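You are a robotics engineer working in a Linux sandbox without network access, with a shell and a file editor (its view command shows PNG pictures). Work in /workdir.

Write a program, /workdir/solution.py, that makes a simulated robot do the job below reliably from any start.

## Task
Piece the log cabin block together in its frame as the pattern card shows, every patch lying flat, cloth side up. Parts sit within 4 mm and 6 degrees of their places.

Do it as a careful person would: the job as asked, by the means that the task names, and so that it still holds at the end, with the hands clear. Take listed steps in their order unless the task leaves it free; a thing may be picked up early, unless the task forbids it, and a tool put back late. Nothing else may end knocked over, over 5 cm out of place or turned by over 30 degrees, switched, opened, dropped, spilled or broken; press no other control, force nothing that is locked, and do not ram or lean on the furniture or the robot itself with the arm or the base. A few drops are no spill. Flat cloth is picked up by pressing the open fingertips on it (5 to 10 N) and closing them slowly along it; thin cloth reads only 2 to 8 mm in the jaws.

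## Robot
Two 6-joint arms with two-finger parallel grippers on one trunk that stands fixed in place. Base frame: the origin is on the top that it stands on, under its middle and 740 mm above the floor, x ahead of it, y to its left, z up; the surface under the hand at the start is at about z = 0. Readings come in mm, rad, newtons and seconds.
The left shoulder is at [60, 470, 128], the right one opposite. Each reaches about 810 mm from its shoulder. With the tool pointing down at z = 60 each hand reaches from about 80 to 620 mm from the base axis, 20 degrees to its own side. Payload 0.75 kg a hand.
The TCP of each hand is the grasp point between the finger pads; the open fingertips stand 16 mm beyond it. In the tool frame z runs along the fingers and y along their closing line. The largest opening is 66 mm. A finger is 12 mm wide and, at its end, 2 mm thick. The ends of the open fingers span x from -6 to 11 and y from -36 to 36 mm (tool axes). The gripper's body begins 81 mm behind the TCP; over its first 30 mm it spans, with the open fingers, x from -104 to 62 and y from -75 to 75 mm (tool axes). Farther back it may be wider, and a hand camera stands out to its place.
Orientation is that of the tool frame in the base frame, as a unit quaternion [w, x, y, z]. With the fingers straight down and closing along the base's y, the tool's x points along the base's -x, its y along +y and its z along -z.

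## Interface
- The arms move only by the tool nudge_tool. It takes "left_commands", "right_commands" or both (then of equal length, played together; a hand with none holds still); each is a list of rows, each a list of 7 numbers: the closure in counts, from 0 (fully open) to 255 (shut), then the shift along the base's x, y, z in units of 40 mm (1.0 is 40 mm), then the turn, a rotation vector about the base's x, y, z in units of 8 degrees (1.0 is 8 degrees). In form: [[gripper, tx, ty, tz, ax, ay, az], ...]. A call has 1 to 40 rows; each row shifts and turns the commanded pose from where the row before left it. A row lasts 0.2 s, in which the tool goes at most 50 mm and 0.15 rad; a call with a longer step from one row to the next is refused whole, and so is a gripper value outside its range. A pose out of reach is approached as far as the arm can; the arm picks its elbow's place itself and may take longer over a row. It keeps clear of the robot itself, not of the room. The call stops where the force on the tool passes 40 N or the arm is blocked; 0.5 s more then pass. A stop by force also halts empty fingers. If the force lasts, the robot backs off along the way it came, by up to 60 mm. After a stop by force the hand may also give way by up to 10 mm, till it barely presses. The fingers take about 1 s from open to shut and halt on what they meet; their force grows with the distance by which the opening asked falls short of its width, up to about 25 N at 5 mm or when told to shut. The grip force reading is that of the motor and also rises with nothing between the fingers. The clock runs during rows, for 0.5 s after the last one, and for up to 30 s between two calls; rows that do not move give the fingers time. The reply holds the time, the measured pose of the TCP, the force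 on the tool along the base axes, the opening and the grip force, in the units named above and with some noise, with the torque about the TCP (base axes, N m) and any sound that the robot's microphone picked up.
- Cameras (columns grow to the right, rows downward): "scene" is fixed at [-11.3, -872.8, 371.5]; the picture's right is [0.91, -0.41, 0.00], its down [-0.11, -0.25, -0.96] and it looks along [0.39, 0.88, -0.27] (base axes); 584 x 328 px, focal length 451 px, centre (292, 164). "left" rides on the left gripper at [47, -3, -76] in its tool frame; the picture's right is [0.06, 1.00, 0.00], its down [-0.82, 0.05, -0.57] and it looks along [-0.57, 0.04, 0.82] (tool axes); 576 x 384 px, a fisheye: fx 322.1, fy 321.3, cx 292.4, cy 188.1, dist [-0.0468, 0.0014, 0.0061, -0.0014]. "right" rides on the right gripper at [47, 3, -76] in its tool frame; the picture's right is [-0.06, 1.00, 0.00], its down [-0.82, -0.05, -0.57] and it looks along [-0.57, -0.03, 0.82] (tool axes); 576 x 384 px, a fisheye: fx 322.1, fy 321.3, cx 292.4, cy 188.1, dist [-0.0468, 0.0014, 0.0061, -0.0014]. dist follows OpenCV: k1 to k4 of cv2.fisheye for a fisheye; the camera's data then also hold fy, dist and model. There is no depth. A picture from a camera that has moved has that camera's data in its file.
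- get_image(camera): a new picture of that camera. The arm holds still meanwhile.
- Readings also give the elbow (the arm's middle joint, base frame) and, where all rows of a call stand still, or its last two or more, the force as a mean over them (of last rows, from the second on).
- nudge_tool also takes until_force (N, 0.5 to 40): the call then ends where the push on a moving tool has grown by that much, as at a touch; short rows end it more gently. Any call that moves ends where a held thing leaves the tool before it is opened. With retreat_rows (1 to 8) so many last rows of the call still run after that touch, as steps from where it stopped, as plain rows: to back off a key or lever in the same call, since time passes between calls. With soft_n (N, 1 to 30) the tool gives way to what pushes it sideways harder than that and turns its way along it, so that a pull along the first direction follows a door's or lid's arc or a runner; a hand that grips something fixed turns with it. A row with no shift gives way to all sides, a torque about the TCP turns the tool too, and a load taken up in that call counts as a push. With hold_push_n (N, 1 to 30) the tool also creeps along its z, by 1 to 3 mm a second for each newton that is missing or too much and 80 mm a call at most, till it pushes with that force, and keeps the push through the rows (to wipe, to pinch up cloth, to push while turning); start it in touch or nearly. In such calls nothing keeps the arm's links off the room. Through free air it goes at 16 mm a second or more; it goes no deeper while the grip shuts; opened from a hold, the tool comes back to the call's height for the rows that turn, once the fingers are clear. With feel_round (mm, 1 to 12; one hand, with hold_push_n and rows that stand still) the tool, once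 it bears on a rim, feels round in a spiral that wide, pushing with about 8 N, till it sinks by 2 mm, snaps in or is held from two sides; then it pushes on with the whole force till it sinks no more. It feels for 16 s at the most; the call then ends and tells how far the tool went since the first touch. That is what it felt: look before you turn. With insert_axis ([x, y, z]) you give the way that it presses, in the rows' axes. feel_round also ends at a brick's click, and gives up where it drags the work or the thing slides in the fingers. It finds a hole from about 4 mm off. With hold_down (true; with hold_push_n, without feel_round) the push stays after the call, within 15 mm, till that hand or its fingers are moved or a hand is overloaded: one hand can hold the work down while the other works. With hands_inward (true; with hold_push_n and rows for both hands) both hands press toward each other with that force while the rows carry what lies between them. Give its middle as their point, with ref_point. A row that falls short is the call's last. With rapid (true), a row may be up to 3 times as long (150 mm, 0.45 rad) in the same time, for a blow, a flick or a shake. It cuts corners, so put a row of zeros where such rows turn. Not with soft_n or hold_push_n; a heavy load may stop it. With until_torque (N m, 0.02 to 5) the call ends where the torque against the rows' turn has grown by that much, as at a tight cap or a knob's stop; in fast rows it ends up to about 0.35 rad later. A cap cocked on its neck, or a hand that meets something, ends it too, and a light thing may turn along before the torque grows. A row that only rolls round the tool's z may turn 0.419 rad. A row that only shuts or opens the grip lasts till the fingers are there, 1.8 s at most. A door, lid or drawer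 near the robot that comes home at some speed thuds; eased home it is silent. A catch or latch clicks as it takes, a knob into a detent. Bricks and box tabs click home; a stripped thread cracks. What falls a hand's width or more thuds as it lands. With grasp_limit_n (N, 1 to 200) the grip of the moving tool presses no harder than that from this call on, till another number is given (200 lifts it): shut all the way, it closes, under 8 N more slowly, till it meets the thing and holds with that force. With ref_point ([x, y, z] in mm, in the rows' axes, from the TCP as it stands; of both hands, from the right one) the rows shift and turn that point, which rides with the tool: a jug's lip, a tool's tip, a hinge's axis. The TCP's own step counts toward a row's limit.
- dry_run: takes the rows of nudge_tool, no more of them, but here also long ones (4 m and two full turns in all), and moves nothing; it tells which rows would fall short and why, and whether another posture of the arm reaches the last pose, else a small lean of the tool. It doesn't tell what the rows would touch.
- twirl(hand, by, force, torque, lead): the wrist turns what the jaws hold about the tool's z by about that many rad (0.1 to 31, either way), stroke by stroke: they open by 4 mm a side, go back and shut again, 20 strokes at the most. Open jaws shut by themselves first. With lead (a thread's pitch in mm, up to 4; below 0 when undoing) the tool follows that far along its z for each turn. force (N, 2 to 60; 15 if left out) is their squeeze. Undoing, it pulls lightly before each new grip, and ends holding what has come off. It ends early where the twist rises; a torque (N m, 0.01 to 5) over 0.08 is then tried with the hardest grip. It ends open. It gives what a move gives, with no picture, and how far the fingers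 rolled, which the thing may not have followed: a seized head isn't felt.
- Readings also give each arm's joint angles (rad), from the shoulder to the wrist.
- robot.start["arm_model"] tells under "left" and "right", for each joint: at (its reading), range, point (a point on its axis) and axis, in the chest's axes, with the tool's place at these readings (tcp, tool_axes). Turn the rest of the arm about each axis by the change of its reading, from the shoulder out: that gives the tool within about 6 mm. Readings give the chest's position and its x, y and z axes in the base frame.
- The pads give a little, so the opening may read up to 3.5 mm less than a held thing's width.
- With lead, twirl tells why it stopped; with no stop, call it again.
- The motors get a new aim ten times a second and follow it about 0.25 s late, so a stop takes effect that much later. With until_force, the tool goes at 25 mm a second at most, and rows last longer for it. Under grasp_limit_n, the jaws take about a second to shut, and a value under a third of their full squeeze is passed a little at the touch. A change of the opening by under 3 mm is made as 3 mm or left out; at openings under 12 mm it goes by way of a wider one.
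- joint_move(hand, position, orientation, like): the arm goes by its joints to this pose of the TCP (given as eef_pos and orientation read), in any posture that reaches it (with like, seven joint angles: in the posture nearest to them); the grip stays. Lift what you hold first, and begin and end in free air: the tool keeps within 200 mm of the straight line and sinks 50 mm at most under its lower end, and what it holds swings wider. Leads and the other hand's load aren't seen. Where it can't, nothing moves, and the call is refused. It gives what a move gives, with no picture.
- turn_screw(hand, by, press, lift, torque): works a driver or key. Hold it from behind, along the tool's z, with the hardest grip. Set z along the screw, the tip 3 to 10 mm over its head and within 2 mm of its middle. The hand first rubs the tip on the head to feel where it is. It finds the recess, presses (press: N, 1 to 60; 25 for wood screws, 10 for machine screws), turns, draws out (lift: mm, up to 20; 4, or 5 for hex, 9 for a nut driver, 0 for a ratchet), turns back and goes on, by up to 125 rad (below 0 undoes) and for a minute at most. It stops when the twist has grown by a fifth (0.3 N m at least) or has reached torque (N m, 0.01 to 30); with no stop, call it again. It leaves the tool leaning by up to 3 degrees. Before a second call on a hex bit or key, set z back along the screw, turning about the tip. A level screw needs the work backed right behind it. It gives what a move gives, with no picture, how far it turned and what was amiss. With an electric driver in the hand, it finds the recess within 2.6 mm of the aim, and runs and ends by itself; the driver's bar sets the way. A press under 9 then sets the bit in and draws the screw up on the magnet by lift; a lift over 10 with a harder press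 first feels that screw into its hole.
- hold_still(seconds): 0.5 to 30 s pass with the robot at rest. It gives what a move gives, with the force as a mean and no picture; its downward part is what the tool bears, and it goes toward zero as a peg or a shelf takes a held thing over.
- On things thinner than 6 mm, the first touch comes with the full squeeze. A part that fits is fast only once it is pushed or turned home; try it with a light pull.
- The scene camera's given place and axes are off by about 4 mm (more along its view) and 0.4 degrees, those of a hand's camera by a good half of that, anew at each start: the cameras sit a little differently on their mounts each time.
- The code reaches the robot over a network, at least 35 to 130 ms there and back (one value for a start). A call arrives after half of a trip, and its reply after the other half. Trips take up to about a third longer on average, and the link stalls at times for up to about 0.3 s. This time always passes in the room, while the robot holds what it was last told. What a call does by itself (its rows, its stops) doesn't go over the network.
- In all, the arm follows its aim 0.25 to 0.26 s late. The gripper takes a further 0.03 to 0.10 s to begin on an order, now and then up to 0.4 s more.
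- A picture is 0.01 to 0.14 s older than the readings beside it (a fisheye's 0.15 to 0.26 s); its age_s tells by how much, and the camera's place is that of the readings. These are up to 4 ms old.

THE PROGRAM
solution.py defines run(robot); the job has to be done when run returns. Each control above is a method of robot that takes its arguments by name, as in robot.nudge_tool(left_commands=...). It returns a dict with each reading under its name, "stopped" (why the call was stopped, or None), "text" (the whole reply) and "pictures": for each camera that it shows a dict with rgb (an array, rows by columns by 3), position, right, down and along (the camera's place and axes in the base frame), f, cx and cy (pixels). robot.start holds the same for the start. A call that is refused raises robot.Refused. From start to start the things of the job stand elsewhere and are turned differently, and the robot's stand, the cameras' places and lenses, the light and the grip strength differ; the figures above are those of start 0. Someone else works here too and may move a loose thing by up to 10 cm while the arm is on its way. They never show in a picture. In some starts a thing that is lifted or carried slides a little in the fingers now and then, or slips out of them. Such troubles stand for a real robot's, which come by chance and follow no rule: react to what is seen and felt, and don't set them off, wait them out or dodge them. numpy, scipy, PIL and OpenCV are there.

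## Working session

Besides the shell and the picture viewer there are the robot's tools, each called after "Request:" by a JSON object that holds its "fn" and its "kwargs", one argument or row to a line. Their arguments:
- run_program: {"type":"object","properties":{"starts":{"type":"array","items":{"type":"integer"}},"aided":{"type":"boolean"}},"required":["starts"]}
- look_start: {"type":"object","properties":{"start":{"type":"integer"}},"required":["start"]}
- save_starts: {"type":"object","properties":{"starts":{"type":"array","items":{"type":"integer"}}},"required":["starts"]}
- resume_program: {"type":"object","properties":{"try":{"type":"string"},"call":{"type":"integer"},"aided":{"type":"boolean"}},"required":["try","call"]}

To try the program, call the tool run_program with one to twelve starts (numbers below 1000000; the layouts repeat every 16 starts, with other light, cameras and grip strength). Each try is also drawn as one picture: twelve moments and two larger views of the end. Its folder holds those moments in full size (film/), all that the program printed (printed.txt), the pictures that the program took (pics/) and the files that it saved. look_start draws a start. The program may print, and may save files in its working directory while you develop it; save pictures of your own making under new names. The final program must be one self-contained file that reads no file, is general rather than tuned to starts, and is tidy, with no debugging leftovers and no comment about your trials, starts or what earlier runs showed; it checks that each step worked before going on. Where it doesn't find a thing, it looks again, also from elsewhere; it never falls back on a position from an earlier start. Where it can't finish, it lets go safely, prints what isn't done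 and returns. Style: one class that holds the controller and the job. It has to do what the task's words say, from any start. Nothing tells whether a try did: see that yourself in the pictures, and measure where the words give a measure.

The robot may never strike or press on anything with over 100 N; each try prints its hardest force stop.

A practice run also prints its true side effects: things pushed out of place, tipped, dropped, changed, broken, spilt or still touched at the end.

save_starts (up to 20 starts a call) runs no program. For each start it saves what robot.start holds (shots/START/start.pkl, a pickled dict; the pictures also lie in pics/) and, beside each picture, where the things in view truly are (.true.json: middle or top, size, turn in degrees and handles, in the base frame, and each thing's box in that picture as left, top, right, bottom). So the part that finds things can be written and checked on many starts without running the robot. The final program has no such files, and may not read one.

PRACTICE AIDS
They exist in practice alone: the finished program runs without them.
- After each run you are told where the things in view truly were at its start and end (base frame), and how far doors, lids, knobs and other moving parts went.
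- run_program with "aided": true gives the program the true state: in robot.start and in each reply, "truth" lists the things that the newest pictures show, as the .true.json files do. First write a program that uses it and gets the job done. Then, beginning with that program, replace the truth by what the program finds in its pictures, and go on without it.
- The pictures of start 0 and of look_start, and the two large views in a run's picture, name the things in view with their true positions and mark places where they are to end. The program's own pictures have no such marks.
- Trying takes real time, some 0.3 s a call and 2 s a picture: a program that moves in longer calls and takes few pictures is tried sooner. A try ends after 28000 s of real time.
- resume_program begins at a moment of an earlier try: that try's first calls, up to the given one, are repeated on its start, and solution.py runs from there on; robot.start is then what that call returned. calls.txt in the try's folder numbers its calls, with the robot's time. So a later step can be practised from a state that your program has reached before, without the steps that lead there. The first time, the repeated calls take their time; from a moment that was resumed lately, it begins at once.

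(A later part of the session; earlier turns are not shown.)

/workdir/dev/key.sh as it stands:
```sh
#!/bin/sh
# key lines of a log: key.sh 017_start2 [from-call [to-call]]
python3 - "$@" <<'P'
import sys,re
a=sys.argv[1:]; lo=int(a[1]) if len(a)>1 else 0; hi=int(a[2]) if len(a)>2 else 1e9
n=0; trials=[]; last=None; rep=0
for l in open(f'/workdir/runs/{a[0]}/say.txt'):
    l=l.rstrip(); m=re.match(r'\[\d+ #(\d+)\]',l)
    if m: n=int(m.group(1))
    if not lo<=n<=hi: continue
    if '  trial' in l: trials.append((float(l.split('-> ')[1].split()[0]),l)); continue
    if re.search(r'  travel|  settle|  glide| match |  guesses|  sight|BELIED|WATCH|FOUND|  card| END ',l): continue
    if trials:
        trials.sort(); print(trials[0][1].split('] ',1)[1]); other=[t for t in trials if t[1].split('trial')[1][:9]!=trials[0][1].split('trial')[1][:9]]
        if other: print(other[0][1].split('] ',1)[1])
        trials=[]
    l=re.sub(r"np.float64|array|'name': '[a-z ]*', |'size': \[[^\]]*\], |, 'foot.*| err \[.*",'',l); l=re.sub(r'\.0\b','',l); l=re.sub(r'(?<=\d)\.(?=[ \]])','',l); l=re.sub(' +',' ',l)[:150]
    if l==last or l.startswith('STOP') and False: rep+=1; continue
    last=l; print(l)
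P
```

Request:
{"fn": "run_program", "kwargs": {
  "starts": [61,69,71],
  "aided": true
}}

```text
start 61: the program ran to its end; ended at 1085 s after 574 calls; force stops 0; side effects: none; picture: runs/032_start61/film.png
truly, at the start (base frame, mm): red patch square middle [494.0, 415.0, 9.0], turned 77.0 degrees; cream patch square middle [478.0, -344.0, 9.0], turned -155.0 degrees; yellow patch strip middle [635.0, 363.0, 9.0], turned -143.0 degrees; green patch strip middle [589.0, -212.0, 9.0], turned -90.0 degrees; teal patch strip middle [484.0, -221.0, 9.0], turned 16.0 degrees; pink patch strip middle [339.0, 426.0, 9.0], turned -17.0 degrees; white patch strip middle [426.0, -144.0, 9.0], turned 177.0 degrees; blue patch strip middle [225.0, 471.0, 9.0], turned -106.0 degrees; purple patch strip middle [436.0, 292.0, 9.0], turned 44.0 degrees; orange patch strip middle [284.0, -323.0, 9.0], turned -29.0 degrees; beige patch strip middle [262.0, 309.0, 9.0], turned -145.0 degrees; brown patch strip middle [155.0, -150.0, 9.0], turned 177.0 degrees; black patch strip middle [240.0, 172.0, 9.0], turned 172.0 degrees; block frame middle [360.0, 5.0, 9.0], turned -90.0 degrees; pattern card middle [612.0, 80.0, 133.0], turned -89.0 degrees
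truly, at the end (base frame, mm): red patch square middle [361.0, 5.0, 17.0], turned -90.0 degrees; cream patch square middle [361.0, -24.0, 17.0], turned -90.0 degrees; yellow patch strip middle [391.0, -7.0, 17.0], turned -90.0 degrees; green patch strip middle [374.0, 35.0, 17.0], turned 180.0 degrees; teal patch strip middle [331.0, 7.0, 17.0], turned 90.0 degrees; pink patch strip middle [361.0, -53.0, 17.0], turned -180.0 degrees; white patch strip middle [418.0, -8.0, 17.0], turned 90.0 degrees; blue patch strip middle [374.0, 63.0, 17.0], turned 0.0 degrees; purple patch strip middle [303.0, 5.0, 17.0], turned -90.0 degrees; orange patch strip middle [359.0, -80.0, 17.0], turned 0.0 degrees; beige patch strip middle [446.0, -7.0, 17.0], turned -90.0 degrees; brown patch strip middle [372.0, 90.0, 17.0], turned -180.0 degrees; black patch strip middle [275.0, 4.0, 17.0], turned 90.0 degrees
the brown patch is not where it was
The block is pieced together.

start 69: the program ran to its end; ended at 876 s after 501 calls; force stops 0; side effects: none; picture: runs/032_start69/film.png
truly, at the start (base frame, mm): red patch square middle [246.0, 269.0, 9.0], turned 34.0 degrees; cream patch square middle [128.0, -193.0, 9.0], turned -164.0 degrees; yellow patch strip middle [336.0, 396.0, 9.0], turned -52.0 degrees; green patch strip middle [466.0, -210.0, 9.0], turned -137.0 degrees; teal patch strip middle [476.0, -35.0, 9.0], turned 83.0 degrees; pink patch strip middle [463.0, 169.0, 9.0], turned 81.0 degrees; white patch strip middle [312.0, -157.0, 9.0], turned -13.0 degrees; blue patch strip middle [349.0, 256.0, 9.0], turned -155.0 degrees; purple patch strip middle [471.0, 450.0, 9.0], turned 14.0 degrees; orange patch strip middle [210.0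, -325.0, 9.0], turned -139.0 degrees; beige patch strip middle [117.0, 284.0, 9.0], turned 171.0 degrees; brown patch strip middle [339.0, -367.0, 9.0], turned 95.0 degrees; black patch strip middle [228.0, 171.0, 9.0], turned 1.0 degrees; block frame middle [310.0, 5.0, 9.0], turned -90.0 degrees; pattern card middle [641.0, 29.0, 133.0], turned -95.0 degrees
truly, at the end (base frame, mm): red patch square middle [308.0, 5.0, 17.0], turned 0.0 degrees; cream patch square middle [310.0, -24.0, 17.0], turned -180.0 degrees; yellow patch strip middle [340.0, -10.0, 17.0], turned -90.0 degrees; green patch strip middle [324.0, 35.0, 17.0], turned 1.0 degrees; teal patch strip middle [281.0, 6.0, 17.0], turned -90.0 degrees; pink patch strip middle [310.0, -52.0, 17.0], turned 0.0 degrees; white patch strip middle [369.0, -9.0, 17.0], turned 90.0 degrees; blue patch strip middle [324.0, 63.0, 17.0], turned -180.0 degrees; purple patch strip middle [253.0, 4.0, 17.0], turned -90.0 degrees; orange patch strip middle [310.0, -80.0, 17.0], turned -180.0 degrees; beige patch strip middle [396.0, -7.0, 17.0], turned 90.0 degrees; brown patch strip middle [322.0, 90.0, 17.0], turned -180.0 degrees; black patch strip middle [225.0, 4.0, 17.0], turned -90.0 degrees
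the brown patch is not where it was
The block is pieced together.

start 71: the program ran to its end; ended at 1013 s after 556 calls; force stops 1, the hardest at 41 N; side effects: none; picture: runs/032_start71/film.png
truly, at the start (base frame, mm): red patch square middle [494.0, 160.0, 9.0], turned 143.0 degrees; cream patch square middle [464.0, -189.0, 9.0], turned 92.0 degrees; yellow patch strip middle [310.0, 458.0, 9.0], turned 78.0 degrees; green patch strip middle [514.0, -395.0, 9.0], turned -1.0 degrees; teal patch strip middle [401.0, -273.0, 9.0], turned 163.0 degrees; pink patch strip middle [287.0, 365.0, 9.0], turned -20.0 degrees; white patch strip middle [253.0, -185.0, 9.0], turned -20.0 degrees; blue patch strip middle [602.0, 263.0, 9.0], turned 6.0 degrees; purple patch strip middle [444.0, 368.0, 9.0], turned -106.0 degrees; orange patch strip middle [381.0, -387.0, 9.0], turned -48.0 degrees; beige patch strip middle [297.0, 305.0, 9.0], turned 2.0 degrees; brown patch strip middle [190.0, -308.0, 9.0], turned -162.0 degrees; black patch strip middle [309.0, 216.0, 9.0], turned -25.0 degrees; block frame middle [360.0, 5.0, 9.0], turned -90.0 degrees; pattern card middle [670.0, -47.0, 133.0], turned -98.0 degrees
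truly, at the end (base frame, mm): red patch square middle [360.0, 5.0, 17.0], turned -1.0 degrees; cream patch square middle [360.0, -25.0, 17.0], turned 179.0 degrees; yellow patch strip middle [387.0, -10.0, 17.0], turned 89.0 degrees; green patch strip middle [374.0, 34.0, 17.0], turned 180.0 degrees; teal patch strip middle [331.0, 4.0, 17.0], turned -90.0 degrees; pink patch strip middle [361.0, -53.0, 17.0], turned -179.0 degrees; white patch strip middle [419.0, -10.0, 17.0], turned -90.0 degrees; blue patch strip middle [374.0, 62.0, 17.0], turned 180.0 degrees; purple patch strip middle [303.0, 4.0, 17.0], turned -90.0 degrees; orange patch strip middle [361.0, -81.0, 17.0], turned 0.0 degrees; beige patch strip middle [446.0, -8.0, 17.0], turned 90.0 degrees; brown patch strip middle [375.0, 89.0, 17.0], turned 0.0 degrees; black patch strip middle [276.0, 4.0, 17.0], turned -90.0 degrees
the left arm stopped in row 2 (left hand): the force on the tool passed its limit at 41 N (the readings are from after the stop); the commanded pose is now the measured one
the left hand does not get down to [325. 288.  28.]
the left hand does not get down to [317. 286.  30.]
the beige patch measures 0.0 mm between the fingers
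The block is pieced together.
```

```bash
cd /workdir; dev/key.sh 032_start71 | head -60; echo; dev/key.sh 032_start61 | grep -n -i -E "yellow|card" | head -60
```

```text
[97 #45] IDENTIFY beige [304 299 9] 0
  trial T cloth 0.00 -> 0.01 [303. 298.   8.] tilt 1
  trial   cloth 0.00 -> 1.00 [447. -18.  17.] tilt 0
[131 #57] MEASURED beige cloth est [300.6 302.3 3.8] yaw 1.5 tilt 26.9 | true [297, 305, 9] 2 tilt 0
[131 #57] IDENTIFY purple [452 362 9] 0
  trial T cloth 0.00 -> -0.05 [451. 360.  10.] tilt 1
  trial   cloth 0.00 -> 1.72 [308.  -3.  16.] tilt 1
[162 #67] MEASURED purple cloth est [451.2 359.9 9 ] yaw 73.1 tilt 0 | true [444, 368, 9] -106 tilt 0
[162 #67] ==== black left cost 0 lay lean 0 [ 4 0 16.7] 46 [280 -3 17] 0.3s
[200 #95] MEASURED black cloth est [278.4 -3 17.2] yaw -90.4 tilt 0 off [-1.3 0 ] | true [275, 4, 17] -90 tilt 0
[200 #95] ==== brown right cost 3 set_down lean 0 [ 4 0 16.7] 46 [168 -2 9] 1.8s
[236 #114] MEASURED brown cloth est [167 -1.9 8.9] yaw 89.4 tilt 0.1 | true [163, 6, 9] -90 tilt 0
[236 #114] ==== brown left cost 0 lay lean 0 [ 4 0 16.7] 46 [379 80 17] 0.5s
[285 #144] MEASURED brown cloth est [379.3 80.7 17.1] yaw -0.6 tilt 0 off [0.6 0.9] | true [375, 89, 17] 0 tilt 0
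[285 #144] ==== beige no plan
[285 #144] DRAG beige [300.98 298.29 11.98] [20 0]
[317 #160] MEASURED beige cloth est [320.3 299.8 -2.5] yaw -0.3 tilt 41 | true [325, 300, 9] 1 tilt 0
[317 #160] ==== beige no plan
[317 #160] DRAG beige [320.22 293.85 4.32] [-17.32 10 ]
STOP stopped in row 2 (left hand): the force on the tool passed its limit at 41 N (the readings are from after the stop); the commanded pose is now th
PRINT the left arm stopped in row 2 (left hand): the force on the tool passed its limit at 41 N (the readings are from after the stop); the commanded 
[356 #175] MEASURED beige cloth est [319.7 297.2 1.4] yaw 0.6 tilt 45.5 | true [326, 299, 9] 1 tilt 0
[356 #175] ==== beige no plan
[356 #175] DRAG beige [319.7 290.81 7.68] [-17.32 10 ]
PRINT the left hand does not get down to [325 288 28]
[389 #190] MEASURED beige cloth est [318.6 293.8 2.4] yaw 0.7 tilt 36.6 | true [328, 298, 9] 1 tilt 0
[389 #190] ==== beige no plan
[389 #190] DRAG beige [318.6 288.39 9.64] [-17.32 10 ]
PRINT the left hand does not get down to [317 286 30]
[416 #204] MEASURED beige cloth est [315.3 290.5 4.6] yaw -0 tilt 24.8 | true [330, 297, 9] 1 tilt 0
[416 #204] ==== beige no plan
[416 #204] DRAG beige [314.86 286.7 12.81] [-17.32 10 ]
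[448 #221] MEASURED beige cloth est [297.5 299.8 6.7] yaw -0.7 tilt 27.9 | true [312, 307, 9] 1 tilt 0
[448 #221] ==== beige left cost 7.5 lay lean -10 [30.67 0 19.11] 35 [448 -19 17] 2.0s
PRINT the beige patch measures 0 mm between the fingers
[465 #231] IDENTIFY beige [297 300 7] 0
  trial T cloth 0.00 -> -0.01 [318. 318.   7.] tilt 1
  trial   cloth 0.00 -> 1.00 [448. -19.  17.] tilt 0
[496 #241] MEASURED beige cloth est [317.6 317.5 9 ] yaw 2.9 tilt 0 | true [311, 325, 9] 4 tilt 0
[496 #241] ==== beige left cost 5 lay lean -10 [30.67 0 16.11] 35 [448 -19 17] 2.0s
[543 #271] MEASURED beige cloth est [448.8 -18.1 17.2] yaw 89.1 tilt 0 off [1.1 1 ] | true [446, -9, 17] 90 tilt 0
[543 #271] ==== orange right cost 0 lay lean 0 [ 4 0 16.7] 46 [363 -88 17] 0.3s
[582 #297] MEASURED orange cloth est [363.2 -89.5 17.2] yaw -0.5 tilt 0 off [ 0.2 -1.4] | true [361, -81, 17] 0 tilt 0
[582 #297] ==== purple left cost 0 lay lean 0 [ 4 0 16.7] 46 [308 -4 17] 0.3s
[622 #321] MEASURED purple cloth est [306.2 -4.2 17.3] yaw -90.5 tilt 0 off [-1.8 -0.7] | true [303, 4, 17] -90 tilt 0
[622 #321] ==== blue left cost 0.7 lay lean -10 [ 6.67 0 16.11] 46 [379 52 17] 0.2s
[670 #351] MEASURED blue cloth est [378.2 52.9 17.2] yaw -0.7 tilt 0 off [-0.4 1.1] | true [374, 62, 17] 180 tilt 0
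[670 #351] ==== white right cost 0.3 lay lean -5 [ 5.35 0 16.47] 46 [420 -19 17] 0.3s
[712 #380] MEASURED white cloth est [421.6 -19.2 17.2] yaw -90.5 tilt 0 off [ 1.6 -0.5] | true [419, -10, 17] -90 tilt 0
[712 #380] ==== pink left cost 1.9 lay lean -15 [ 7.93 0 15.65] 46 [364 -60 17] 0.2s
[753 #406] MEASURED pink cloth est [364 -61.3 17.3] yaw 179.4 tilt 0 off [ 0.5 -1.2] | true [361, -53, 17] -180 tilt 0
[753 #406] ==== teal right cost 0 lay lean 0 [ 4 0 16.7] 46 [336 -4 17] 0.4s
[794 #433] MEASURED teal cloth est [334.8 -4.7 17.3] yaw 89.7 tilt 0 off [-1.3 -0.9] | true [331, 4, 17] -90 tilt 0
[794 #433] ==== green right cost 0.8 lay lean -10 [ 6.67 0 16.11] 46 [378 24 17] 0.3s
[839 #459] MEASURED green cloth est [377.2 25.7 17.3] yaw 179.5 tilt 0 off [-1.2 1.9] | true [374, 34, 17] 180 tilt 0
[839 #459] ==== yellow left cost 0.5 lay lean -5 [ 5.35 0 16.47] 46 [392 -18 17] 0.2s
[878 #481] MEASURED yellow cloth est [394.1 -18.5 17.3] yaw 89.5 tilt 0 off [ 2.1 -0.1] | true [391, -10, 17] 90 tilt 0
[878 #481] ==== cream right cost 0 lay lean 0 [ 4 0 16.7] 46 [364 -32 17] 0.1s
[918 #507] MEASURED cream cloth est [363.2 -33.7 17.3] yaw 89.6 tilt 0 off [-0.7 -1.6] | true [360, -25, 17] -180 tilt 0
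[918 #507] ==== red left cost 0.1 lay lean 0 [ 4 0 16.7] 46 [364 -4 17] 0.1s

13:[208 #77] IDENTIFY yellow [641 357 9] 0
16:[226 #86] MEASURED yellow cloth est [637.3 360.9 9 ] yaw 36.4 tilt 0 | true [635, 363, 9] -143 tilt 0
45:[761 #398] ==== yellow no plan
46:[761 #398] DRAG yellow [637.1 360.76 17.96] [-17.32 10 ]
47:[792 #412] MEASURED yellow cloth est [631.9 363.7 9 ] yaw 36.7 tilt 0 | true [630, 366, 9] -143 tilt 0
48:[792 #412] ==== yellow no plan
49:[792 #412] DRAG yellow [631.94 363.75 17.99] [-10 17.32]
50:[826 #429] MEASURED yellow cloth est [629.1 369.9 9 ] yaw 36.7 tilt 0 | true [627, 372, 9] -143 tilt 0
51:[826 #429] ==== yellow no plan
52:[826 #429] DRAG yellow [629.06 369.94 17.99] [-17.32 10 ]
53:[854 #441] MEASURED yellow cloth est [623.8 372.8 9 ] yaw 36.9 tilt 0 | true [622, 375, 9] -143 tilt 0
54:[854 #441] ==== yellow no plan
55:[854 #441] DRAG yellow [623.76 372.79 17.98] [-17.32 10 ]
56:[885 #455] MEASURED yellow cloth est [617.5 376.4 9 ] yaw 36.1 tilt 0 | true [615, 379, 9] -144 tilt 0
57:[885 #455] ==== yellow no plan
58:[885 #455] DRAG yellow [617.48 376.4 17.99] [-20 0]
59:[916 #469] MEASURED yellow cloth est [609 376.3 9 ] yaw 35.7 tilt 0 | true [607, 379, 9] -144 tilt 0
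60:[916 #469] ==== yellow left cost 4.8 lay lean -5 [17.35 0 16.47] 46 [388 -11 17] 1.4s
61:[962 #498] MEASURED yellow cloth est [390.2 -9.3 17.4] yaw 89.9 tilt 0 off [1.9 1.9] | true [391, -7, 17] -90 tilt 0
```

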